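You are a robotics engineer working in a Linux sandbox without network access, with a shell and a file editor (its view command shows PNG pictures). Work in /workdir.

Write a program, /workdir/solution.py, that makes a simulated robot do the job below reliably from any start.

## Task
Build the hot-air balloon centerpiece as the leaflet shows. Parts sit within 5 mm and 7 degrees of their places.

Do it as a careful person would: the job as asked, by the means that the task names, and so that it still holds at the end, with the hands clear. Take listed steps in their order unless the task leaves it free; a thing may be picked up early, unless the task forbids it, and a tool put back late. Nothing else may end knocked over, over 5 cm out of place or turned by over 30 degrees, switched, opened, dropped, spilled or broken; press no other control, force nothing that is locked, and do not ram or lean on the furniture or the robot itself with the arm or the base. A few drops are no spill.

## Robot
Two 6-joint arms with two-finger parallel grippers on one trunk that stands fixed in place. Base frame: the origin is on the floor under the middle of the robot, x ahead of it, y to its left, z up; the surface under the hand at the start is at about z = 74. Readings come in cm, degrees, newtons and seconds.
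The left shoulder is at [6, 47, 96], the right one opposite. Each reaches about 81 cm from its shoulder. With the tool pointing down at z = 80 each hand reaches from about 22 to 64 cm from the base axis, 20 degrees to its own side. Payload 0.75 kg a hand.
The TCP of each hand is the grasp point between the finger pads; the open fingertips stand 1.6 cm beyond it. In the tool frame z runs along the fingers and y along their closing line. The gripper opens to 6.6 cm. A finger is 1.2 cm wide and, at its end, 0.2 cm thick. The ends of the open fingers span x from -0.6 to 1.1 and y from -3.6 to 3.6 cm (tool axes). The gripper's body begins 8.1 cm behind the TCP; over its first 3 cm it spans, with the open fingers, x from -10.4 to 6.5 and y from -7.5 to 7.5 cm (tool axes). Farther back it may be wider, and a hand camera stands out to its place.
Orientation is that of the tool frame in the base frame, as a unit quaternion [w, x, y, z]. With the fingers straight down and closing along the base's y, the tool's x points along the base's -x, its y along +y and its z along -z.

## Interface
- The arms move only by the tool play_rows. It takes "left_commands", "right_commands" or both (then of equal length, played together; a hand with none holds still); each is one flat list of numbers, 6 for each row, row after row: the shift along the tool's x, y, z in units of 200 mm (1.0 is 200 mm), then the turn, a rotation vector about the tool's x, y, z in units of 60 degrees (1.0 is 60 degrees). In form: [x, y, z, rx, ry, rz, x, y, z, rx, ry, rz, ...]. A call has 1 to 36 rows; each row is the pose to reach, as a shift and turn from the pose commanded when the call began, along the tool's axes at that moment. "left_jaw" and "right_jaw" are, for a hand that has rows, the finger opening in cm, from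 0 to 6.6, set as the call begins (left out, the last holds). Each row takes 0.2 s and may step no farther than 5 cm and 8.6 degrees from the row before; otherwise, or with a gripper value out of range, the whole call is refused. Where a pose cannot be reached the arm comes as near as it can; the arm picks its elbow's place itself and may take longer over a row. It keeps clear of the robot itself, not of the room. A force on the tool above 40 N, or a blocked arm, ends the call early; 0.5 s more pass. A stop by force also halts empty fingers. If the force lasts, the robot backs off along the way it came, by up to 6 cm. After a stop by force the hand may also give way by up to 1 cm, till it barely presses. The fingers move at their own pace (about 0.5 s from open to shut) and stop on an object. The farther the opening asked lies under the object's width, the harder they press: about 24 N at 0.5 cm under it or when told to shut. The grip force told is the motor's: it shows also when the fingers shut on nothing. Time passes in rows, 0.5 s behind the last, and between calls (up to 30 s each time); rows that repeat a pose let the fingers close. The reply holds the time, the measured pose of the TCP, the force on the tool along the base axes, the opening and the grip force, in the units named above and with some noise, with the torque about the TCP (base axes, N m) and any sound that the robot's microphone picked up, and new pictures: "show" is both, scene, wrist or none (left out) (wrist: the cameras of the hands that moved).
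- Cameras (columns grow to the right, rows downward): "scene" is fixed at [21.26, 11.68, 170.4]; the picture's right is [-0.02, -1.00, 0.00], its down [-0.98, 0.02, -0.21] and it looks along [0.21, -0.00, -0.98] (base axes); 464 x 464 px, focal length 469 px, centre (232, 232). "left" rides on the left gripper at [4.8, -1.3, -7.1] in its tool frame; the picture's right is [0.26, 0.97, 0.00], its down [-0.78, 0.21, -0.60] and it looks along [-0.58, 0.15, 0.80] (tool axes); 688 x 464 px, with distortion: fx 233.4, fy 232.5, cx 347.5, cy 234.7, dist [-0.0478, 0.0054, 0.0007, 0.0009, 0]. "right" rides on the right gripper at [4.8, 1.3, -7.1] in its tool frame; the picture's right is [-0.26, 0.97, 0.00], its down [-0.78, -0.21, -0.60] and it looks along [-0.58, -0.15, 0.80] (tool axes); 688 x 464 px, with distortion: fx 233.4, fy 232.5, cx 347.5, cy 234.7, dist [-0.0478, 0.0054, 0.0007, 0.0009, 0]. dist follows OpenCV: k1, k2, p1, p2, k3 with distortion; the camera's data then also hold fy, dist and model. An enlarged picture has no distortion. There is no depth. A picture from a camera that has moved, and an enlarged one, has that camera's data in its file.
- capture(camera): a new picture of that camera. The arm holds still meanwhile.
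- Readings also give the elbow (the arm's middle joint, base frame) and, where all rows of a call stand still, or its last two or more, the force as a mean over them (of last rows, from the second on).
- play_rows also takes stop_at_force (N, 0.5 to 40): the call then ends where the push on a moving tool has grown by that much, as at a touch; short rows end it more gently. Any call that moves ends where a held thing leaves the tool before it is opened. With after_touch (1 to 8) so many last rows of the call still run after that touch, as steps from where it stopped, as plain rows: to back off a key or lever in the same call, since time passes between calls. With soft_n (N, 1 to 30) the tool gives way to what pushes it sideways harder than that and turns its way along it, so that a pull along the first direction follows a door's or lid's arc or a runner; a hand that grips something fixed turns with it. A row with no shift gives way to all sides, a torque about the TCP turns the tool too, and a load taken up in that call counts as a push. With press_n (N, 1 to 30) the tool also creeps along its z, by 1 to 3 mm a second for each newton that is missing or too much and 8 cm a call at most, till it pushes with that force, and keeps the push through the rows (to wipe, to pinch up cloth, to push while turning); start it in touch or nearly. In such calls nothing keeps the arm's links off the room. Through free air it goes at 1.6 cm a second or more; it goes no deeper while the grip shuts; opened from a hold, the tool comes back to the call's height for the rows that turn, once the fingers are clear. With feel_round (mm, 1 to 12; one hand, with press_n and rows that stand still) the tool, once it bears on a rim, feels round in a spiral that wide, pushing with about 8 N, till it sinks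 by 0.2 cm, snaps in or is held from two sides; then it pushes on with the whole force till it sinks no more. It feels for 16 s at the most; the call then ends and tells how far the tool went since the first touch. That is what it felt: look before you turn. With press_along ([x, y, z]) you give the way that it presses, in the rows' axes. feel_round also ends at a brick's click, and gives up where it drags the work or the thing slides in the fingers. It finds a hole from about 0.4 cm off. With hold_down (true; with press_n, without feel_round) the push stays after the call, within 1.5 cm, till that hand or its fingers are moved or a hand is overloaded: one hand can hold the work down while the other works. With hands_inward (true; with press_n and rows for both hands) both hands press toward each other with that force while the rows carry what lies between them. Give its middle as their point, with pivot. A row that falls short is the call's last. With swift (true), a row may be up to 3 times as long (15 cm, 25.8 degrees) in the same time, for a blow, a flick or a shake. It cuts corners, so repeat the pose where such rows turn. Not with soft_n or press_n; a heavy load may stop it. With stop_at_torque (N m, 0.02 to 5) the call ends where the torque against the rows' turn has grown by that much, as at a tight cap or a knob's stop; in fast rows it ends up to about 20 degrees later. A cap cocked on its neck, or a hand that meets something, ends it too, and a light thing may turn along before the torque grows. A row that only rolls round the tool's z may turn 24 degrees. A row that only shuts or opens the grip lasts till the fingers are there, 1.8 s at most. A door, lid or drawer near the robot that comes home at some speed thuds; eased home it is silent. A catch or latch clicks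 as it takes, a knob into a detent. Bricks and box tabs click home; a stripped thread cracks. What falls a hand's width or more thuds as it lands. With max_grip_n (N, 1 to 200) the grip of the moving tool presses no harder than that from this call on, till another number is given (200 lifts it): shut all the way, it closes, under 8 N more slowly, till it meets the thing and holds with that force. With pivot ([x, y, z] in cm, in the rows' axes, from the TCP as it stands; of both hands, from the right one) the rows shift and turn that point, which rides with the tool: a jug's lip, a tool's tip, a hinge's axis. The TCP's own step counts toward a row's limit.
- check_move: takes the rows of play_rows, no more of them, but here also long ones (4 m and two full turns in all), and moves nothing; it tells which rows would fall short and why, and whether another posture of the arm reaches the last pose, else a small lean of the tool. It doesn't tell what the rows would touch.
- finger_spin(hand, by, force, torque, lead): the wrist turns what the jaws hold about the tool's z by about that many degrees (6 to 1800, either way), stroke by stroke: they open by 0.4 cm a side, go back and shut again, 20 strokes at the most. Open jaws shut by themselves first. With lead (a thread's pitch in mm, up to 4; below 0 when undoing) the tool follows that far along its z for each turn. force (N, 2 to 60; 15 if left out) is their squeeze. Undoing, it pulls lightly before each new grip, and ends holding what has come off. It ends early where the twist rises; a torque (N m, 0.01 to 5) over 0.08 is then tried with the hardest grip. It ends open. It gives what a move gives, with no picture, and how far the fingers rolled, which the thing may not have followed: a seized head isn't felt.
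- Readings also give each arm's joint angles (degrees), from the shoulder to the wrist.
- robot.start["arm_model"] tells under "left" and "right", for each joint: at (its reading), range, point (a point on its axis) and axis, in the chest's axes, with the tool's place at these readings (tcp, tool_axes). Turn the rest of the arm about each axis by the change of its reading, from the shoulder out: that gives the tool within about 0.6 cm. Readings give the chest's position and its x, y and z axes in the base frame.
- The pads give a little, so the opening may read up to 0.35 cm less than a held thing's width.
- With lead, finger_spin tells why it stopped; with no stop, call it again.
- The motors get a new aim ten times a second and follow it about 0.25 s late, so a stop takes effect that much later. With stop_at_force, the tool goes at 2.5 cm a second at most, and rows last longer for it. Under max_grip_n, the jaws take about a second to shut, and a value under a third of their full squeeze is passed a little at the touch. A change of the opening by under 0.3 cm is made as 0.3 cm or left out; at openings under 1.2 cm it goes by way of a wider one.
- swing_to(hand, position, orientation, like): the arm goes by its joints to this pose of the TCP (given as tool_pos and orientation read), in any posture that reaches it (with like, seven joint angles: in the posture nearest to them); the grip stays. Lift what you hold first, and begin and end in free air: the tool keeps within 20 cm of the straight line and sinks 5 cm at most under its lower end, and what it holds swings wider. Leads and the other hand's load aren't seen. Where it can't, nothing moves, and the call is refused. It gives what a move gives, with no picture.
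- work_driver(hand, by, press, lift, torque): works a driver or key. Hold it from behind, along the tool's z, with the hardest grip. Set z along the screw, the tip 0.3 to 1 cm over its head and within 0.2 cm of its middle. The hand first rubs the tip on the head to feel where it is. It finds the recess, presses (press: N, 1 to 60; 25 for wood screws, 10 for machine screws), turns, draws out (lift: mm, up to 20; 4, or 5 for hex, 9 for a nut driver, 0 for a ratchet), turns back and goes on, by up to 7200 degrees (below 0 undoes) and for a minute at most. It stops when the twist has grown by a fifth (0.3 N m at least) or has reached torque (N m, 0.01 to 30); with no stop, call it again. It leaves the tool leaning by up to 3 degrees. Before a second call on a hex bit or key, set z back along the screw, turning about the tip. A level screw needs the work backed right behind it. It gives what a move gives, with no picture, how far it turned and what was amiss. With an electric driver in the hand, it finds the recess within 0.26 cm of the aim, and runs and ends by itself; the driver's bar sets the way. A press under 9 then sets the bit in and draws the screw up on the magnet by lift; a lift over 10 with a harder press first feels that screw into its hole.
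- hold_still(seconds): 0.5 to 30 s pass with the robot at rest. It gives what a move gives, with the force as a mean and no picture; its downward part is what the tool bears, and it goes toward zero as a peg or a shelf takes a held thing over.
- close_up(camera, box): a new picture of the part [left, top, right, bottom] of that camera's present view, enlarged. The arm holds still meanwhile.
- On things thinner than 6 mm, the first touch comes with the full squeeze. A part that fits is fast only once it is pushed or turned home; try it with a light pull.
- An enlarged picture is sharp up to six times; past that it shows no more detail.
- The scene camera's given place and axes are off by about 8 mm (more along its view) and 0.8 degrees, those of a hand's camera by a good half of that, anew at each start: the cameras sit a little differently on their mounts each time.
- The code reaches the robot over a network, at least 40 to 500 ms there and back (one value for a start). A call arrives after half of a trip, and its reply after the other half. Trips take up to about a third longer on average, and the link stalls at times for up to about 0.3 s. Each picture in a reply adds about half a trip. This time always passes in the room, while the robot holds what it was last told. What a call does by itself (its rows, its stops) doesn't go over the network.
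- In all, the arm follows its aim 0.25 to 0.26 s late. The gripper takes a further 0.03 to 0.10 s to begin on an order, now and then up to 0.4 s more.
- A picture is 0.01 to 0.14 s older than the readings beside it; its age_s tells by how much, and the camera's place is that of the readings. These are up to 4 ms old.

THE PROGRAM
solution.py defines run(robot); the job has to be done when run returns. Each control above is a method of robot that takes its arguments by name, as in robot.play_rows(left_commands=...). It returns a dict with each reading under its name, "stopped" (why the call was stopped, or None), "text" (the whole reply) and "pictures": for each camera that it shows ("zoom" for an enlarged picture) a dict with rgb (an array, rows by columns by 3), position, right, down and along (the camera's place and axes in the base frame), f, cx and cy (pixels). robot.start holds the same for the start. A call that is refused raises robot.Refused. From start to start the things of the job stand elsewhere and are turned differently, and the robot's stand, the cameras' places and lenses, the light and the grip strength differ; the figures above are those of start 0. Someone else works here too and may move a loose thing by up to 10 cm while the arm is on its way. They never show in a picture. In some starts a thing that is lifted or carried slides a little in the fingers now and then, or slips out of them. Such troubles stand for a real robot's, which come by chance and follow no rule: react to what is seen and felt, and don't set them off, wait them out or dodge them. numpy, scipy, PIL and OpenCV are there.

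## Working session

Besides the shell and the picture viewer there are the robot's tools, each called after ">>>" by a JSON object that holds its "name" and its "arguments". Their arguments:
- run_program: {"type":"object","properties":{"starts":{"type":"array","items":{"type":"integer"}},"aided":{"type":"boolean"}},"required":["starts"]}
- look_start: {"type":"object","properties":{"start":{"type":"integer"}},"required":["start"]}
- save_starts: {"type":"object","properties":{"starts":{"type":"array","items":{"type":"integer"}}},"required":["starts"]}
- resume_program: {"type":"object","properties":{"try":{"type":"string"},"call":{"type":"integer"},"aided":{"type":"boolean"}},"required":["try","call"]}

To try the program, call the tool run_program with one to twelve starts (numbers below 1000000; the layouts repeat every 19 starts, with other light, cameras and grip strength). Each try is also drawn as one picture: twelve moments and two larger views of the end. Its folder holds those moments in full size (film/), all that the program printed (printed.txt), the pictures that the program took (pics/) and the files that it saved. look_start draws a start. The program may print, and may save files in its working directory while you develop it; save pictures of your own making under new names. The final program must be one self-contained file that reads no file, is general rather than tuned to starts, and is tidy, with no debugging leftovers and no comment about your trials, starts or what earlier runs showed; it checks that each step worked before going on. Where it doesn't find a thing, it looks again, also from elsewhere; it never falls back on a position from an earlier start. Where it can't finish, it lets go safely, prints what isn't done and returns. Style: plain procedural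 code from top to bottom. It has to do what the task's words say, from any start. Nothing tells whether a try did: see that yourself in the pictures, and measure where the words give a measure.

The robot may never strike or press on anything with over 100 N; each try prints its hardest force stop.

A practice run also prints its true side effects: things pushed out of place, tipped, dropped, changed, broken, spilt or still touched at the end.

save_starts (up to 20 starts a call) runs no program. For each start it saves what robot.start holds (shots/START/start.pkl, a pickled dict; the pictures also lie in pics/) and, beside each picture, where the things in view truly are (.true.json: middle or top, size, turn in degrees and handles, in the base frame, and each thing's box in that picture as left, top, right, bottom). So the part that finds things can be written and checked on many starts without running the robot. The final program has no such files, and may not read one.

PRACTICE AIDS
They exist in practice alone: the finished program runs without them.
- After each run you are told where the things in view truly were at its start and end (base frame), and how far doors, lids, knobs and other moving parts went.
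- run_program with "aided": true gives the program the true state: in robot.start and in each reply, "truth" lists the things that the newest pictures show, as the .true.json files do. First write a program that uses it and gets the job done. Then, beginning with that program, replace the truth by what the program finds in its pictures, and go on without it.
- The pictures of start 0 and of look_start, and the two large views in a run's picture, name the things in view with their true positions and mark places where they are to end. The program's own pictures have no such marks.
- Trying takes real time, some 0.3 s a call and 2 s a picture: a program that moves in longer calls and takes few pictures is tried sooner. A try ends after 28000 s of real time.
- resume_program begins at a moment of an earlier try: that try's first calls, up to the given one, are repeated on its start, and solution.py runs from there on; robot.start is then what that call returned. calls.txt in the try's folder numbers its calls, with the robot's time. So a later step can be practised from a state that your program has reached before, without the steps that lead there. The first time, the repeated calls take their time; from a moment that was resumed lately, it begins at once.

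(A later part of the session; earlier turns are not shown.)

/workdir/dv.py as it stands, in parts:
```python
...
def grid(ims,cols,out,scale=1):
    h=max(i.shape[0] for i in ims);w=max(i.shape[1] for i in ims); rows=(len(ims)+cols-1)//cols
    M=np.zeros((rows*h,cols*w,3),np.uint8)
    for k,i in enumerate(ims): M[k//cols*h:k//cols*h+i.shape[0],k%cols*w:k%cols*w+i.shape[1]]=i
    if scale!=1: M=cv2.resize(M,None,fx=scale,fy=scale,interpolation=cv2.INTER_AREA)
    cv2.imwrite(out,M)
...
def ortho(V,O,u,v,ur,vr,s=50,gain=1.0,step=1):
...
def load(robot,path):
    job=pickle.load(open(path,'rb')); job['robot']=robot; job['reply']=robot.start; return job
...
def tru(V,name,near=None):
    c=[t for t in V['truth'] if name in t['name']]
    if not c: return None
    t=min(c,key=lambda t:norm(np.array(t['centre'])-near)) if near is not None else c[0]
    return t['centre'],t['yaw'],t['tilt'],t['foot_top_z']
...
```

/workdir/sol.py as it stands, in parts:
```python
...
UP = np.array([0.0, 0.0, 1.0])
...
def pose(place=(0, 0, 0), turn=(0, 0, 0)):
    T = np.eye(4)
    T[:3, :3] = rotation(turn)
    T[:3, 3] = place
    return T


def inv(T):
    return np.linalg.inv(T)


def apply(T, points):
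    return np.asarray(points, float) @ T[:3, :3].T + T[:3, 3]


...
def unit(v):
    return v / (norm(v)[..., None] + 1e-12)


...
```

View /workdir/tmp/a.png

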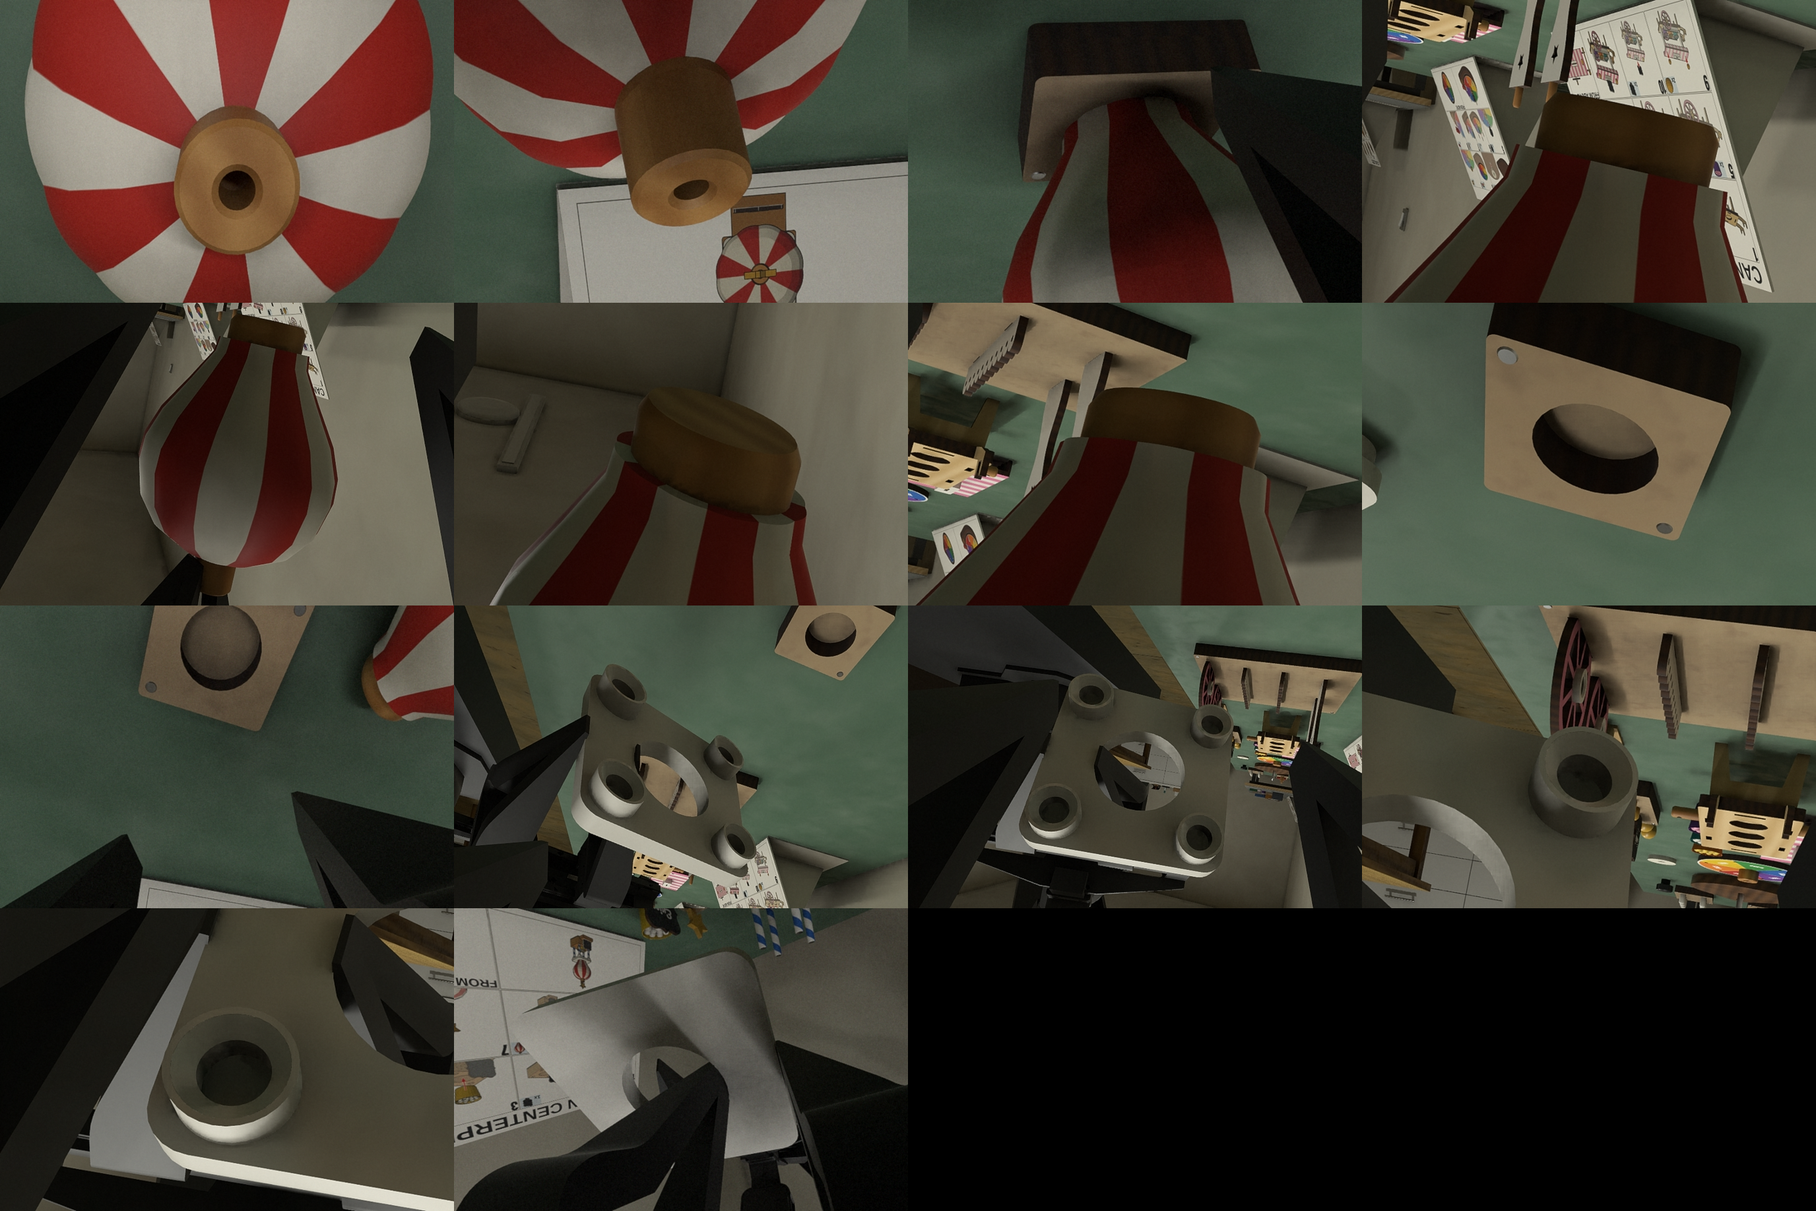

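```bash
cd /workdir; cat > tmp/v5.py <<'E'
import sys,glob; sys.path.insert(0,'/workdir')
from dv import *
def ld(p): return pickle.load(open(glob.glob(p)[0],'rb'))
ims=[]
V=ld('runs/016*/v05*.pkl'); t=tru(V,'paper'); print(t); c=np.array([*t[0][:2],t[0][2]-6.6])
d=unit((c-V['pose'][:3,3])*[1,1,0]); u=np.cross(d,UP)
ims.append(ortho(V,c,u,UP,(-6,6),(-1,14),50,1.8))
V=ld('runs/016*/v04*.pkl'); ims.append(ortho(V,c,u,UP,(-3,3),(-1,4),100,2.2,0.5))
V=ld('runs/015*/v04*.pkl'); t=tru(V,'chalk'); print(t); T=pose(t[0],(0,0,t[1]))@pose((0,0.2,-3.2))
e=apply(inv(T),V['pose'][:3,3]); print(e); T=pose(t[0],(0,0,t[1]))@pose((0,0.2*np.sign(e[1]),-3.2))
ims.append(ortho(V,T[:3,3],T[:3,0],UP,(-3.3,3.3),(-0.5,7),100,3,0.5))
grid(ims,3,'tmp/a.png')
E
python3 tmp/v5.py
```

```text
([36.7, -5.5, 98.9], -76.0, 2, [92.1, 105.8])
([40.1, 8.3, 89.3], -150.0, 0, [86.1, 92.5])
[16.67 16.51 10.27]
```

View /workdir/tmp/a.png

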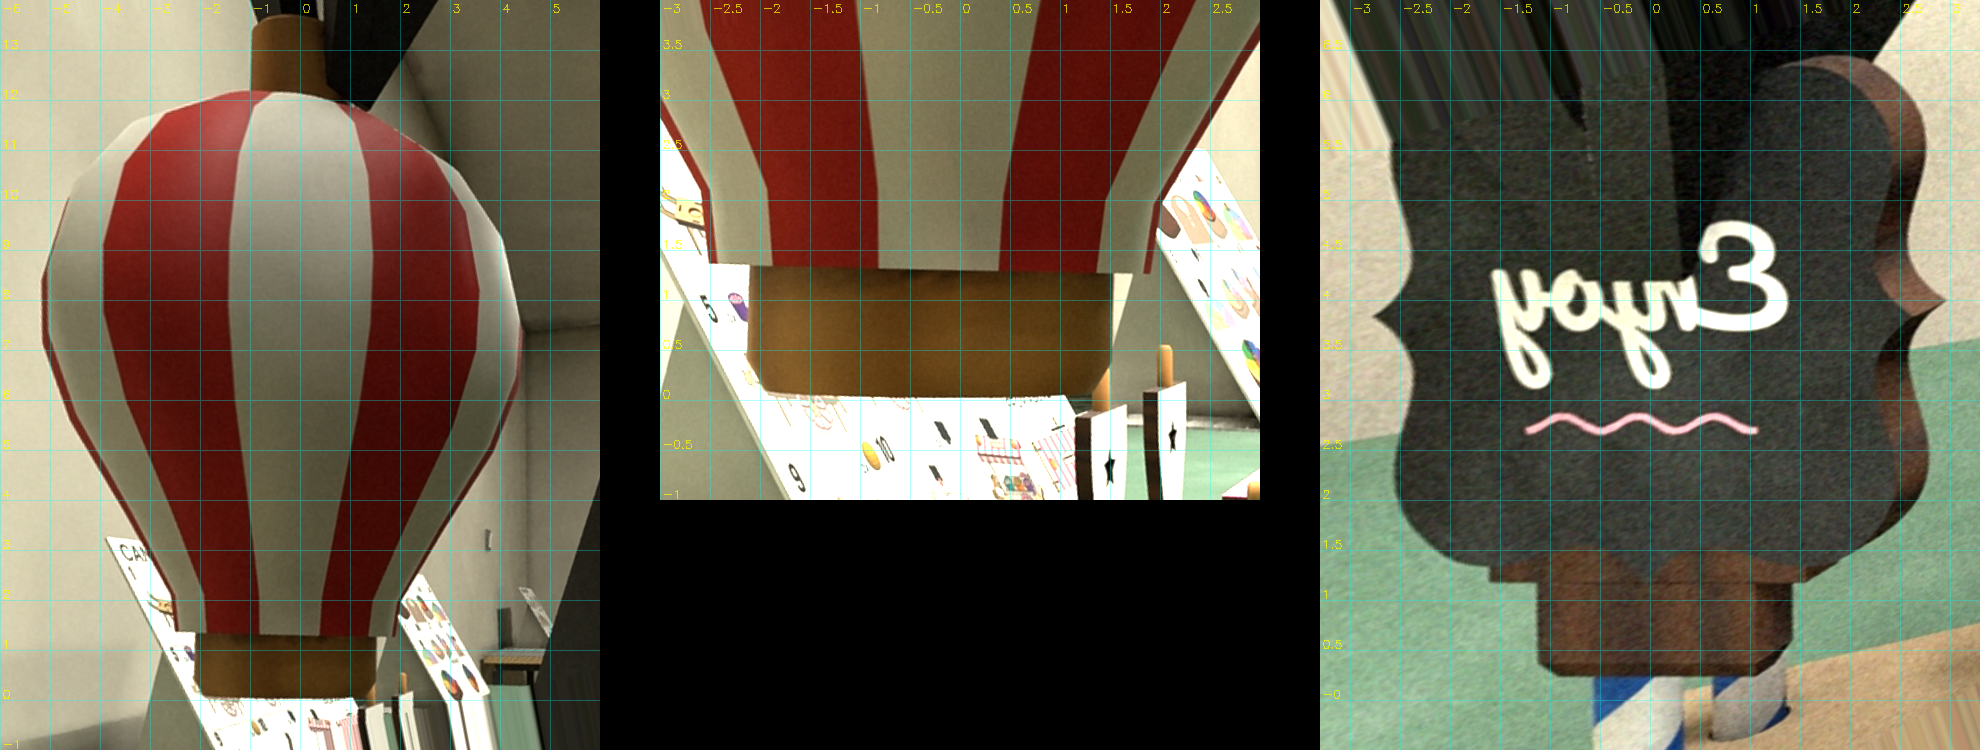

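```bash
cd /workdir; ls; cat build.sh last.sh lv.sh; wc -l src/*.py dv.py; cat src/10_base.py src/20_arm.py src/30_move.py
```

```text
__pycache__
build.sh
cal1.py
cal2.py
cal3.py
devlib.py
dv.py
last.sh
lv.sh
mont.py
pics
plot.py
runs
shots
sol.py
solution.py
src
start0
tmp
vis0.py
cd /workdir; cat src/*.py > sol.py
ls -d /workdir/runs/* | sort | tail -${1:-1}
# montage of v*.png of the newest run
d=${2:-$(sh /workdir/last.sh)}; python3 /workdir/mont.py /workdir/tmp/a.png ${3:-3} ${1:-0.8} $d/v*.png
   85 src/10_base.py
   92 src/20_arm.py
   69 src/30_move.py
  160 src/35_room.py
  240 src/40_see.py
   23 src/50_parts.py
   47 src/60_cal.py
  107 dv.py
  823 total
import cv2
import numpy as np

TABLE = 74.0
UP = np.array([0.0, 0.0, 1.0])
SIDES = ("left", "right")


# ---------------------------------------------------------------- poses

def rotation(vector):
    """The rotation matrix of a rotation vector in degrees."""
    return cv2.Rodrigues(np.radians(np.array(vector, float)))[0]


def pose(place=(0, 0, 0), turn=(0, 0, 0)):
    T = np.eye(4)
    T[:3, :3] = rotation(turn)
    T[:3, 3] = place
    return T


def inv(T):
    return np.linalg.inv(T)


def apply(T, points):
    return np.asarray(points, float) @ T[:3, :3].T + T[:3, 3]


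def nudged(T, step):
    """T shifted by step[:3] and turned about its own origin by step[3:], in base axes."""
    N = T.copy()
    N[:3, 3] += step[:3]
    if len(step) > 3:
        N[:3, :3] = rotation(step[3:6]) @ T[:3, :3]
    return N


def step_to(A, B):
    """The step for which nudged(A, step) is B."""
    R = B[:3, :3] @ A[:3, :3].T
    axis = np.array([R[2, 1] - R[1, 2], R[0, 2] - R[2, 0], R[1, 0] - R[0, 1]]) / 2
    sine, cosine = norm(axis), (np.trace(R) - 1) / 2
    if sine < 1e-6 and cosine < 0:
        turn = cv2.Rodrigues(R)[0].ravel()
    else:
        turn = axis * np.arctan2(sine, cosine) / max(sine, 1e-12)
    return np.r_[B[:3, 3] - A[:3, 3], np.degrees(turn)]


def norm(v):
    return np.linalg.norm(v, axis=-1)


def unit(v):
    return v / (norm(v)[..., None] + 1e-12)


def wrap(angle, period=360.0):
    return (angle + period / 2) % period - period / 2


def yaw_of(T):
    return np.degrees(np.arctan2(T[1, 0] - T[0, 1], T[0, 0] + T[1, 1]))


def tilt_of(T):
    return np.degrees(np.arccos(np.clip(T[2, 2], -1, 1)))


def levelled(T):
    return pose(T[:3, 3], (0, 0, yaw_of(T)))


def lifted(T, height):
    return nudged(T, height * UP)


def slopes(function, x, steps):
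    """The value of a function at x and its Jacobian by forward differences."""
    value = function(x)
    columns = [(function(x + h * e) - value) / h for h, e in zip(steps, np.eye(len(x)))]
    return value, np.array(columns).T


# ---------------------------------------------------------------- arm geometry

JOINTS = [0, 1, 3, 4, 5, 6]
WRIST_TO_TOOL = np.array([[0.0, 0, 1], [0, 1, 0], [-1, 0, 0]])


def about(axis, angle):
    c, s = np.cos(angle), np.sin(angle)
    if axis == "x":
        return np.array([[1, 0, 0], [0, c, -s], [0, s, c]])
    if axis == "y":
        return np.array([[c, 0, s], [0, 1, 0], [-s, 0, c]])
    return np.array([[c, -s, 0], [s, c, 0], [0, 0, 1]])


def make_arm(start, side):
    model = start["arm_model"][side]
    shoulder, elbow, wrist = (np.array(model["point"][i]) for i in (1, 3, 5))
    mirror = model["axis"][0][2]
    at = np.array(model["at"])[JOINTS]
    outward = about("z", np.radians(mirror * at[0]))[:, 0]
    upper = elbow - shoulder
    return {
        "side": side,
        "shoulder": shoulder + start["chest position"],
        "links": (norm(upper), norm(wrist - elbow), norm(np.array(model["tcp"]) - wrist)),
        "bend": np.arctan2(upper @ outward, upper[2]) - np.radians(at[1]),
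        "signs": np.array([mirror, 1, 1, mirror, 1, mirror]),
        "limits": np.array(model["range"])[JOINTS],
        "errors": np.zeros(15),
        "sag": np.zeros(6),
        "band": np.array([0.27, 0.7, 0.4, 0.15, 0.15, 0.3]),
        "doubt": np.tile(np.diag([0.3, 0.02]), (6, 1, 1)),
        "load": None,
    }


def forward(arm, q):
    """The pose of the TCP that the motors report at the joint angles q."""
    a = np.radians(q * arm["signs"])
    upper, fore, hand = arm["links"]
    R = about("z", a[0])
    place = arm["shoulder"] + R @ about("y", a[1] + arm["bend"])[:, 2] * upper
    R = R @ about("y", a[1] + a[2] - np.pi / 2)
    place = place + R[:, 0] * fore
    R = R @ about("x", a[3]) @ about("y", a[4]) @ about("x", a[5])
    T = np.eye(4)
    T[:3, :3] = R @ WRIST_TO_TOOL
    T[:3, 3] = place + R[:, 0] * hand
    return T


def backward(arm, T):
    """The joint angles for a reported pose; out of reach, the arm is stretched toward it."""
    upper, fore, hand = arm["links"]
    wrist = T[:3, 3] - hand * T[:3, 2] - arm["shoulder"]
    span = np.clip(norm(wrist), 5.0, upper + fore - 0.07)
    slope = np.arctan2(norm(wrist[:2]), wrist[2])
    first = slope - np.arccos(min(1, (upper ** 2 + span ** 2 - fore ** 2) / (2 * upper * span)))
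    second = slope + np.arccos(min(1, (fore ** 2 + span ** 2 - upper ** 2) / (2 * fore * span)))
    waist = np.arctan2(wrist[1], wrist[0])
    M = (about("z", waist) @ about("y", second - np.pi / 2)).T @ T[:3, :3] @ WRIST_TO_TOOL.T
    a = [waist, first - arm["bend"], second - first + arm["bend"], np.arctan2(M[1, 0], -M[2, 0]),
         np.arccos(np.clip(M[0, 0], -1, 1)), np.arctan2(M[0, 1], M[0, 2])]
    return np.degrees(a) * arm["signs"]


def true_tool(arm, q, errors=None):
    """Where the TCP truly is. The errors are six joint offsets, a base shift and the camera's mount."""
    errors = arm["errors"] if errors is None else errors
    return nudged(forward(arm, q + errors[:6]), errors[6:9])


def camera_on_tool(arm, errors=None):
    errors = arm["errors"] if errors is None else errors
    return pose(errors[9:12], errors[12:15]) @ arm["camera"]


def tool(arm):
    return true_tool(arm, arm["q"])


def joints_for(arm, T):
    return backward(arm, nudged(T, -arm["errors"][6:9])) - arm["errors"][:6]


def ease(arm, q):
    """How many degrees a posture keeps from the joint limits and from a stretched elbow or wrist."""
    low, high = arm["limits"].T
    return min((q - low).min(), (high - q).min(), q[2] - 20, q[4] - 10, 125 - abs(q[3]))


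# ---------------------------------------------------------------- moving against the joints' friction

def take_readings(arm, reply):
    """Refines the coarsely rounded joint angles with the finely read place of the TCP."""
    q = np.array(reply[arm["side"] + "_joint angles"])[JOINTS]
    place, J = slopes(lambda x: forward(arm, x)[:3, 3], q, [0.01] * 6)
    miss = reply[arm["side"] + "_tool_pos"] - place
    arm["q"] = q + J.T @ np.linalg.solve(J @ J.T + 0.02 * np.eye(3), miss)
    arm["gap"] = reply[arm["side"] + "_finger_gap"]


def play(job, arm, aims, **options):
    """Plays joint aims as rows, in as many calls as it takes. Tells why it was stopped, if it was."""
    side, poses = arm["side"], []
    last = backward(arm, arm["command"])
    for aim in aims:
        step = step_to(forward(arm, last), forward(arm, aim))
        count = int(max(norm(step[:3]) / 4.0, norm(step[3:]) / 7.5)) + 1
        poses += [forward(arm, last + (aim - last) * (k + 1) / count) for k in range(count)]
        last = aim
    while poses:
        rows, origin = [], inv(arm["command"])
        while poses and len(rows) < 36 and (not rows or norm(rows[-1][3:]) < 2.5):
            arm["command"] = poses.pop(0)
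            rows.append(step_to(np.eye(4), origin @ arm["command"]) / [20, 20, 20, 60, 60, 60])
        options[side + "_commands"] = np.ravel(rows).tolist()
        reply = job["robot"].play_rows(**options)
        options.pop(side + "_jaw", None)
        job["reply"] = reply
        for each in job["arms"].values():
            take_readings(each, reply)
        strayed = step_to(forward(arm, arm["q"]), arm["command"])
        if reply["stopped"] or norm(strayed[:3]) > 4.5:
            arm["command"] = forward(arm, arm["q"])
            arm["doubt"][:, 0, 0] += 0.3
            return reply["stopped"] or "the arm fell short"
    return None


def learn_friction(arm, aim, way, travel):
    """Updates each joint's sag and dead band from where it came to rest."""
    for j in range(6):
        P = arm["doubt"][j] + np.diag([2e-3, 2e-5]) * (1 + abs(travel[j]))
        miss = arm["q"][j] - (aim[j] + arm["sag"][j] - way[j] * arm["band"][j])
        if travel[j] * way[j] > 0.08 or miss * way[j] < 0:
            H = np.array([1.0, -way[j]])
            gain = P @ H / (H @ P @ H + 0.012 + 0.002 * abs(travel[j]))
            arm["sag"][j] += gain[0] * miss
            arm["band"][j] = np.clip(arm["band"][j] + gain[1] * miss, 0.05, 1.3)
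            P = P - np.outer(gain, H @ P)
        arm["doubt"][j] = P


def follow(job, arm, path, free=True, **options):
    """Goes through joint angles, leading each joint by its dead band, and ends slack inside it."""
    before = arm["q"]
    reached, way, aims = before, np.zeros(6), []
    for q in path:
        moving = np.abs(q - reached) > 0.02
        way = np.where(moving, np.sign(q - reached), way)
        reached = np.where(moving, q, reached)
        aims.append(q - arm["sag"] + way * arm["band"])
    aim = aims[-1]
    stopped = play(job, arm, aims + [aim, aim, path[-1] - arm["sag"]], **options)
    if free and not stopped:
        learn_friction(arm, aim, way, (arm["q"] - before) * (np.sign(path[-1] - before) == way))
    return stopped
```

```bash
cd /workdir; cat src/35_room.py src/40_see.py
```

```text
# ---------------------------------------------------------------- keeping clear
# The arms are covered with balls (x, y, z, radius). A thing is covered with upright blocks
# (middle, half sizes, corner radius) in its own frame.

FINGER_BALLS = np.array([(0.3 + way * x, y, z, r) for way in (1, -1) for x, y, z, r in [
    (0.28, 0.15, 1.3, 0.28), (0.45, 0.33, 0.7, 0.38), (0.65, 0.55, -0.1, 0.52), (0.85, 0.85, -1.2, 0.75),
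    (1.15, 1.25, -2.7, 1.05), (1.55, 1.7, -4.8, 1.45), (1.5, 1.8, -7.0, 1.6)]])
BODY_BALLS = np.array([(x, y, -9.8, 2.1) for x in (-1.3, 1.3) for y in (-6, -3, 0, 3, 6)] + [
    (4.9, -1.2, -8.0, 1.7), (4.9, 1.2, -8.0, 1.7), (-4.5, 0, -11, 2.9), (-8, -1.2, -11, 2.9), (-8, 1.2, -11, 2.9),
    (-6, 0, -14.5, 3.0), (-10, 0, -13.5, 3.3), (0, 0, -13.5, 4.0), (0, 0, -17, 4.0), (0, 0, -20.5, 4.0)])


def hand_balls(gap):
    finger = FINGER_BALLS + (0, gap / 2, 0, 0)
    return np.vstack([finger, finger * (1, -1, 1, 1), BODY_BALLS])


def thing_balls(thing):
    a = np.arange(12) * np.pi / 6 + np.pi / 4
    outward = np.c_[np.cos(a), np.sin(a)]
    return np.array([(*(block[:2] + np.sign(way) * (block[3:5] - block[6]) + way * block[6]), z, 0.2)
                     for block in thing["blocks"] for way in outward
                     for z in block[2] + block[5] * np.linspace(-1, 1, int(block[5]) + 2)])


def moved_balls(T, balls):
    return np.c_[apply(T, balls[:, :3]), balls[:, 3]]


def arm_balls(arm, q, gap, load=None):
    T, a = true_tool(arm, q), np.radians(q * arm["signs"])
    wrist = apply(T, (0, 0, -arm["links"][2]))
    elbow = arm["shoulder"] + about("z", a[0]) @ about("y", a[1] + arm["bend"])[:, 2] * arm["links"][0]
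    links = np.vstack([np.linspace(wrist, elbow, 7)[1:], np.linspace(elbow, arm["shoulder"], 5)[1:-1]])
    own = hand_balls(gap) if load is None else np.vstack([hand_balls(gap), load])
    return np.vstack([moved_balls(T, own), np.c_[links, [4.5, 3.5, 3.5, 4.5, 6, 6, 5.5, 5.5, 5.5]]])


def distances(things, points):
    """How far points lie from the nearest of these things; below zero is inside."""
    least = np.full(points.shape[:-1], 99.0)
    for thing in things:
        blocks = thing["blocks"]
        out = np.abs(apply(inv(thing["pose"]), points)[..., None, :] - blocks[:, :3]) - blocks[:, 3:6]
        flat = out[..., :2] + blocks[:, 6:]
        out = np.stack([norm(np.maximum(flat, 0)) + np.minimum(flat.max(-1), 0) - blocks[:, 6], out[..., 2]], -1)
        least = np.minimum(least, (norm(np.maximum(out, 0)) + np.minimum(out.max(-1), 0)).min(-1))
    return least


def standing(job, *but):
    """The things that no hand holds."""
    skip = [arm["load"] for arm in job["arms"].values()] + list(but)
    return [thing for thing in job["things"].values() if not any(thing is other for other in skip)]


def other_arm(job, arm):
    return job["arms"][SIDES[arm["side"] == SIDES[0]]]


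def load_balls(arm):
    return moved_balls(arm["grip"], thing_balls(arm["load"])) if arm["load"] else None


def room(job, arm, postures, gap=None, but=(), laden=True):
    """For each posture, how far the arm and its load keep from everything else."""
    load = load_balls(arm) if laden else None
    balls = np.array([arm_balls(arm, q, arm["gap"] if gap is None else gap, load) for q in postures])
    least = (distances(standing(job, *but) + job["room"], balls[..., :3]) - balls[..., 3]).min(1)
    other = other_arm(job, arm)
    theirs = arm_balls(other, other["q"], other["gap"], load_balls(other))
    apart = norm(balls[:, :, None, :3] - theirs[:, :3]) - balls[:, :, None, 3] - theirs[:, 3]
    return np.minimum(least, apart.min((1, 2)) - 1.5)


def in_sight(eye, points, balls, things):
    """Which of the points the eye sees past these balls and things."""
    rays, length = unit(points - eye), norm(points - eye)
    balls = balls[norm(balls[:, :3] - eye) > balls[:, 3] + 0.3]
    along = np.clip(rays @ (balls[:, :3] - eye).T, 0, length[:, None] - 0.3)
    free = (norm(eye + rays[:, None] * along[..., None] - balls[:, :3]) > balls[:, 3]).all(1)
    back = np.minimum(np.cumsum(np.linspace(0.3, 0.8, 36)), length[:, None])
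    return free & (distances(things, points[:, None] - rays[:, None] * back[..., None]) > -0.03).all(1)


def all_balls(job):
    return np.vstack([arm_balls(arm, arm["q"], arm["gap"]) for arm in job["arms"].values()])


def in_steps(corners, size):
    """A way through joint space in steps of at most this many degrees, easing in and out of each leg."""
    path = []
    for a, b in zip(corners, corners[1:]):
        count = int(np.abs((b - a) * (1, 1, 1, 0.6, 0.6, 0.4)).max() / size * 1.3) + 1
        along = np.arange(1, count + 1) / count
        path += [a + (b - a) * s for s in along - np.sin(2 * np.pi * along) / (8 * np.pi)]
    return path


def travel(job, arm, goal, **options):
    """Goes to a posture by the simplest way that keeps clear. Tells whether it got there."""
    start, gap = arm["q"], max(arm["gap"], options.get(arm["side"] + "_jaw", 0))
    ends = room(job, arm, [start, goal], gap)
    heights = (0, 3, 6, 10, 15, 21)
    ways = sorted(((up, down, back) for up in heights for down in heights for back in (0, 10, 20)),
                  key=lambda way: way[0] + way[1] + 1.5 * way[2])
    best = (-9.0, None)
    for up, down, back in ways:
        corners = [start, joints_for(arm, lifted(tool(arm), up)), joints_for(arm, lifted(true_tool(arm, goal), down)), goal]
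        if back:
            T = true_tool(arm, (corners[1] + corners[2]) / 2)
            corners.insert(2, joints_for(arm, nudged(T, back * unit((arm["shoulder"] - T[:3, 3]) * (1, 1, 0)))))
        if min(ease(arm, q) for q in corners[1:-1]) < min(-5, ease(arm, start)):
            continue
        corners = [start] + [b for a, b in zip(corners, corners[1:-1]) if np.abs(b - a).max() > 0.1] + [goal]
        path = in_steps(corners, 2.0)
        places = np.array([forward(arm, q)[:3, 3] for q in path])
        wanted = np.min([ends[0] + 0.3 * norm(places - forward(arm, start)[:3, 3]) - 0.2, 2.0 + 0 * places[:, 0],
                         ends[1] + 0.3 * norm(places - places[-1]) - 0.2], 0)
        best = max(best, ((room(job, arm, path, gap) - wanted).min(), corners), key=lambda each: each[0])
        if best[0] >= 0:
            break
    if best[0] < -0.7:
        return False
    return not follow(job, arm, in_steps(best[1], 2.5 if arm["load"] else 4.0), **options)


def bearing(arm, place):
    return np.degrees(np.arctan2(place[1] - arm["shoulder"][1], place[0] - arm["shoulder"][0]))


def pointing(place, heading, slant=0.0, roll=0.0):
    """A frame whose z points down, slanted toward a heading, and whose x points away from that heading."""
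    T = pose(place)
    T[:3, :3] = about("z", np.radians(heading)) @ about("y", np.radians(180 - slant)) @ about("z", np.radians(roll))
    return T


def aim_camera(job, arm, points, heading, slant, distance, roll=0.0, but=()):
    """Brings a hand's camera to where it sees some points well, as near the asked viewpoint as can be."""
    middle, camera = (points.min(0) + points.max(0)) / 2, camera_on_tool(arm)
    options = sorted((abs(turn) / 30 + abs(lean) / 12 + (far - 1) * 4 + abs(spin) / 60 + aside / 60, turn, lean, far, spin, aside)
                     for turn in (0, 15, -15, 30, -30, 50, -50, 75, -75) for lean in (0, 10, -10, 22, 36)
                     for far in (1, 1.25, 1.6) for spin in (0, 30, -30, 60, -60, 90, -90, 180) for aside in (9, 20, 33))
    other, rated = other_arm(job, arm), []
    theirs = arm_balls(other, other["q"], other["gap"])
    for cost, turn, lean, far, spin, aside in options:
        if len(rated) > 3 and cost > min(rated, key=lambda each: each[0])[0]:
            break
        T = pointing(middle, heading + turn, slant + lean, roll + spin) @ pose((0, 0, -distance * far), (0, aside, 0))
        T = T @ pose(-camera[:3, 3])
        q = joints_for(arm, T)
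        if ease(arm, q) < 3 or room(job, arm, [q])[0] < 2.0:
            continue
        local = apply(inv(T @ camera), points)
        framed = (np.abs(local[:, :2]) < local[:, 2:] * (1.2, 0.85)).all(1)
        seen = in_sight((T @ camera)[:3, 3], points, np.vstack([theirs, arm_balls(arm, q, arm["gap"])]), standing(job, *but))
        rated.append((cost + 10 * (1 - np.mean(framed & seen)), q))
    return any(travel(job, arm, q) for _, q in sorted(rated, key=lambda each: each[0])[:4])

# ---------------------------------------------------------------- pictures and edge models
# An edge model has a row for each point: its place, its tangent, the colour weights of what fades
# across the edge, and whether it shows. Seen from outside, the face lies to the left of the tangent.

DARKER = np.array([1, 1, 1]) / 3
WOOD = np.array([1.3, -0.8, 0.0])
YELLOW = np.array([0.8, 0.3, -0.9])
ANY = np.zeros(3)


def camera_pose(picture):
    u, _, v = np.linalg.svd(np.array([picture["right"], picture["down"], picture["along"]], float).T)
    T = pose(picture["position"])
    T[:3, :3] = u @ v
    return T


def make_view(picture, arm=None):
    view = {"rgb": picture["rgb"].astype(np.float32) + 10, "f": picture["f"], "blurred": {},
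            "centre": np.array([picture["cx"], picture["cy"]]) - 0.5, "pose": camera_pose(picture)}
    if arm:
        view["q"] = arm["q"] = backward(arm, view["pose"] @ inv(arm["camera"]))
        view["pose"] = tool(arm) @ camera_on_tool(arm)
    return view


def zoom(job, arm, points, margin=1.0):
    """An enlarged picture round some points, from a hand's camera or (arm None) the scene's."""
    name = arm["side"] if arm else "scene"
    lens = job["robot"].start["pictures"][name]
    camera = tool(arm) @ camera_on_tool(arm) if arm else camera_pose(lens)
    local = apply(inv(camera), np.reshape(points, (-1, 3)))
    depth = np.maximum(local[:, 2:], 2.0)
    flat = np.clip(local[:, :2] / depth, -1.6, 1.6)
    k1, k2 = lens.get("dist", (0, 0))[:2]
    square = (flat ** 2).sum(1, keepdims=True)
    pixels = flat * (1 + k1 * square + k2 * square ** 2) * lens["f"] + (lens["cx"], lens["cy"])
    pad = margin * lens["f"] / depth
    size = np.array(lens["rgb"].shape[1::-1])
    low, high = np.clip((pixels - pad).min(0), 0, size), np.clip((pixels + pad).max(0), 0, size)
    half = np.clip(((high - low) / size).max(), 1 / 6, 1) * size / 2
    middle = np.clip((low + high) / 2, half, size - half)
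    box = [int(round(v)) for v in np.r_[middle - half, middle + half]]
    return make_view(job["robot"].close_up(camera=name, box=box)["pictures"]["zoom"], arm)


def project(view, points):
    local = (points - view["pose"][:3, 3]) @ view["pose"][:3, :3]
    return local[..., :2] / np.maximum(local[..., 2:], 0.1) * view["f"] + view["centre"]


def sight(view, pixels):
    """The directions in which the camera sees these pixels."""
    flat = (np.asarray(pixels, float) - view["centre"]) / view["f"]
    return unit(np.concatenate([flat, np.ones_like(flat[..., :1])], -1) @ view["pose"][:3, :3].T)


def on_level(view, pixels, height):
    rays, eye = sight(view, pixels), view["pose"][:3, 3]
    return eye + rays * (height - eye[2]) / np.minimum(rays[..., 2:], -1e-3)


def blurred(view, sigma):
    key = round(sigma, 1)
    if key not in view["blurred"]:
        view["blurred"][key] = cv2.GaussianBlur(view["rgb"], (0, 0), key)
    return view["blurred"][key]


def sample(image, pixels):
    pixels = np.clip(pixels, -9999, 9999).astype(np.float32)
    return cv2.remap(image, pixels[..., 0], pixels[..., 1], cv2.INTER_LINEAR, borderMode=cv2.BORDER_REPLICATE)


def in_picture(view, pixels):
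    return ((pixels > 3) & (pixels < np.array(view["rgb"].shape[1::-1]) - 8)).all(-1)


def edge_rows(points, tangents, colour):
    return np.hstack([points, tangents, np.tile([*colour, 1], (len(points), 1))])


def only(edges, showing):
    return np.c_[edges[:, :9], edges[:, 9] * showing]


def line(a, b, colour, count):
    a, b = np.array(a, float), np.array(b, float)
    along = (np.arange(count)[:, None] + 0.5) / count
    return edge_rows(a + (b - a) * along, np.tile(unit(b - a), (count, 1)), colour)


def ring(centre, radius, colour, count, way=1):
    a = (np.arange(count) + 0.5) * 2 * np.pi / count
    return edge_rows(np.array(centre) + radius * np.c_[np.cos(a), np.sin(a), 0 * a],
                     way * np.c_[-np.sin(a), np.cos(a), 0 * a], colour)


def near_arc(eye, height, radius, colour, count, flare=0.0):
    """The lower rim of an upright round thing, as far as its side faces the eye."""
    edges = ring((0, 0, height), radius, colour, count)
    normals = unit(edges[:, :3] * (1 / radius, 1 / radius, 0) - flare * UP)
    return only(edges, (unit(eye - edges[:, :3]) * normals).sum(1) > 0.02)


def outline(eye, heights, radii, colour):
    """The two flanks of an upright round thing with these radii, as the eye sees them."""
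    radii = radii + 0 * heights
    flare = np.gradient(radii, heights)
    cosine = (radii + flare * (eye[2] - heights)) / max(norm(eye[:2]), 1e-3)
    flanks = []
    for way in (1, -1):
        a = np.arctan2(eye[1], eye[0]) + way * np.arccos(np.clip(cosine, -0.99, 0.99))
        outward = np.c_[np.cos(a), np.sin(a), 0 * a]
        flank = edge_rows(outward * radii[:, None] + heights[:, None] * UP,
                          way * unit(outward * flare[:, None] + UP), colour)
        flanks.append(only(flank, np.abs(cosine) < 0.9))
    return np.vstack(flanks)


def rectangle(centre, half, colour, counts, corner, way=1):
    (x, y), middle = half, np.array(centre)
    ends = [((corner - x, -y), (x - corner, -y)), ((x, corner - y), (x, y - corner)),
            ((x - corner, y), (corner - x, y)), ((-x, y - corner), (-x, corner - y))]
    edges = np.vstack([line(middle + (*a, 0), middle + (*b, 0), colour, counts[k % 2]) for k, (a, b) in enumerate(ends)])
    edges[:, 3:6] *= way
    return edges


def placed(edges, T):
    return np.hstack([apply(T, edges[:, :3]), edges[:, 3:6] @ T[:3, :3].T, edges[:, 6:]])


def edges_in(view, model, T):
    """The edges of a model at a pose. A model is a function of the eye's place in its own frame."""
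    return placed(model(apply(inv(T), view["pose"][:3, 3])), T)


def edge_pixels(view, edges):
    pixels = project(view, edges[:, :3])
    along = unit(project(view, edges[:, :3] + 0.01 * edges[:, 3:6]) - pixels)
    return pixels, along, np.c_[-along[:, 1], along[:, 0]]


def fading(change, colours):
    """How much of its colour each edge loses across it; an edge of ANY colour takes any change."""
    return np.where(colours.any(-1), (change * colours).sum(-1), norm(change) * 0.55)


def match_edges(view, edges, reach):
    """Seeks each edge within reach pixels. Gives where it is, its normal and how clear it is."""
    pixels, along, normal = edge_pixels(view, edges)
    scale = max(1.0, reach / 8)
    offsets = np.arange(-reach - 2 * scale, reach + 2.01 * scale, scale / 2)
    across = pixels[:, None] + normal[:, None] * offsets[:, None]
    image = blurred(view, 0.6 * scale)
    profile = sum(sample(image, across + along[:, None] * aside * scale) for aside in (-1.5, 0, 1.5))
    profile /= profile.mean(1, keepdims=True)
    drop, offsets = fading(profile[:, :-4] - profile[:, 4:], edges[:, None, 6:9]), offsets[2:-2]
    peak = (drop[:, 1:-1] >= drop[:, :-2]) & (drop[:, 1:-1] > drop[:, 2:])
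    merit = peak * np.clip(drop[:, 1:-1], 0, 0.35) * np.exp(-0.75 * (offsets[1:-1] / reach) ** 2)
    best, rows = merit.argmax(1) + 1, np.arange(len(edges))
    a, b, c = drop[rows, best - 1], drop[rows, best], drop[rows, best + 1]
    offset = offsets[best] + np.clip(0.5 * (a - c) / np.minimum(a - 2 * b + c, -1e-6), -1, 1) * scale / 2
    clear = np.clip((b - 0.04) / 0.12, 0, 1) * (merit.max(1) > 0) * in_picture(view, pixels)
    return pixels + normal * offset[:, None], normal, clear * edges[:, 9], edges[:, 9] > 0


def fit_edges(views, edges_of, x, spread, reaches, expected=None):
    """Adjusts x, known to within spread, till edges_of(x, view) lie on the edges in the views."""
    x, spread = np.array(x, float), np.array(spread, float)
    expected = x if expected is None else expected
    for reach in reaches:
        matches = [match_edges(view, edges_of(x, view), reach) for view in views]
        clear = np.concatenate([m[2] for m in matches])

        def misses(z):
            return np.concatenate([((project(view, edges_of(x + z * spread, view)[:, :3]) - found) * normal).sum(1)
                                   for view, (found, normal, _, _) in zip(views, matches)])

        miss, J = slopes(misses, np.zeros(len(x)), [1e-3] * len(x))
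        z = np.zeros(len(x))
        for scale in reach / np.array([2, 3, 4, 5, 5]):
            weight = clear / (1 + ((miss + J @ z) / scale) ** 2) ** 2 / max(scale, 1) ** 2 / 2
            knowledge = J.T @ (J * weight[:, None])
            z = np.linalg.solve(knowledge + np.eye(len(x)), -J.T @ (weight * miss) - (x - expected) / spread)
        x, miss = x + z * spread, miss + J @ z
    good = (np.abs(miss) < 1.3) & (clear > 0.3)
    return {"x": x, "good": good, "share": good.sum() / max(1, sum(m[3].sum() for m in matches)),
            "knowledge": knowledge / np.outer(spread, spread)}


def fit_pose(views, model, T, spread, reaches=(16, 8, 4, 3)):
    """Refines the pose of a model. The result tells the pose and the share of edges found."""
    found = fit_edges(views, lambda x, view: edges_in(view, model, nudged(T, x)), np.zeros(6), spread, reaches)
    found["pose"] = nudged(T, found["x"])
    return found


def merits(view, edges, points, sigma):
    """How well each of several sets of points, all with these edges' directions, lies on the picture."""
    key = ("slope", round(sigma, 1))
    if key not in view["blurred"]:
        image = np.log(blurred(view, sigma))
        view["blurred"][key] = np.dstack([cv2.Sobel(image, -1, 1, 0), cv2.Sobel(image, -1, 0, 1)]) * sigma * 0.31
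    normal, pixels = edge_pixels(view, edges)[2], project(view, points)
    seen = in_picture(view, pixels)
    index = np.rint(pixels * seen[..., None]).astype(int)
    slope = view["blurred"][key][index[..., 1], index[..., 0]]
    drop = fading(-slope[..., :3] * normal[:, :1] - slope[..., 3:] * normal[:, 1:], edges[:, 6:9])
    return (np.clip(drop / 0.3, -0.5, 1) * seen).mean(1)


def search(view, model, T, span, turns=(0,), count=25):
    """The level shift and turn of T that lays a model best on the picture, and its merit."""
    grid = np.linspace(-span, span, count)
    shifts = np.array([(x, y, 0) for x in grid for y in grid])
    sigma = max(1.0, 0.6 * (grid[1] - grid[0]) * view["f"] / norm(T[:3, 3] - view["pose"][:3, 3]))
    best = (-9.0, T)
    for turn in turns:
        turned = nudged(T, [0, 0, 0, 0, 0, turn])
        edges = edges_in(view, model, turned)
        edges = edges[edges[:, 9] > 0]
        merit = merits(view, edges, edges[None, :, :3] + shifts[:, None], sigma)
        if merit.max() > best[0]:
            best = (merit.max(), nudged(turned, shifts[merit.argmax()]))
    return best


def likeliest(views, model, T, poses, blur):
    """Of some poses near T, those that lay a model best on the pictures, the best first."""
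    merit = 0
    for view in views:
        own = model(apply(inv(T), view["pose"][:3, 3]))
        own = own[own[:, 9] > 0]
        points = own[:, :3] @ poses[:, :3, :3].transpose(0, 2, 1) + poses[:, None, :3, 3]
        sigma = max(1.0, blur * view["f"] / norm(T[:3, 3] - view["pose"][:3, 3]))
        merit = merit + merits(view, placed(own, T), points, sigma)
    return poses[np.argsort(-merit)]
```

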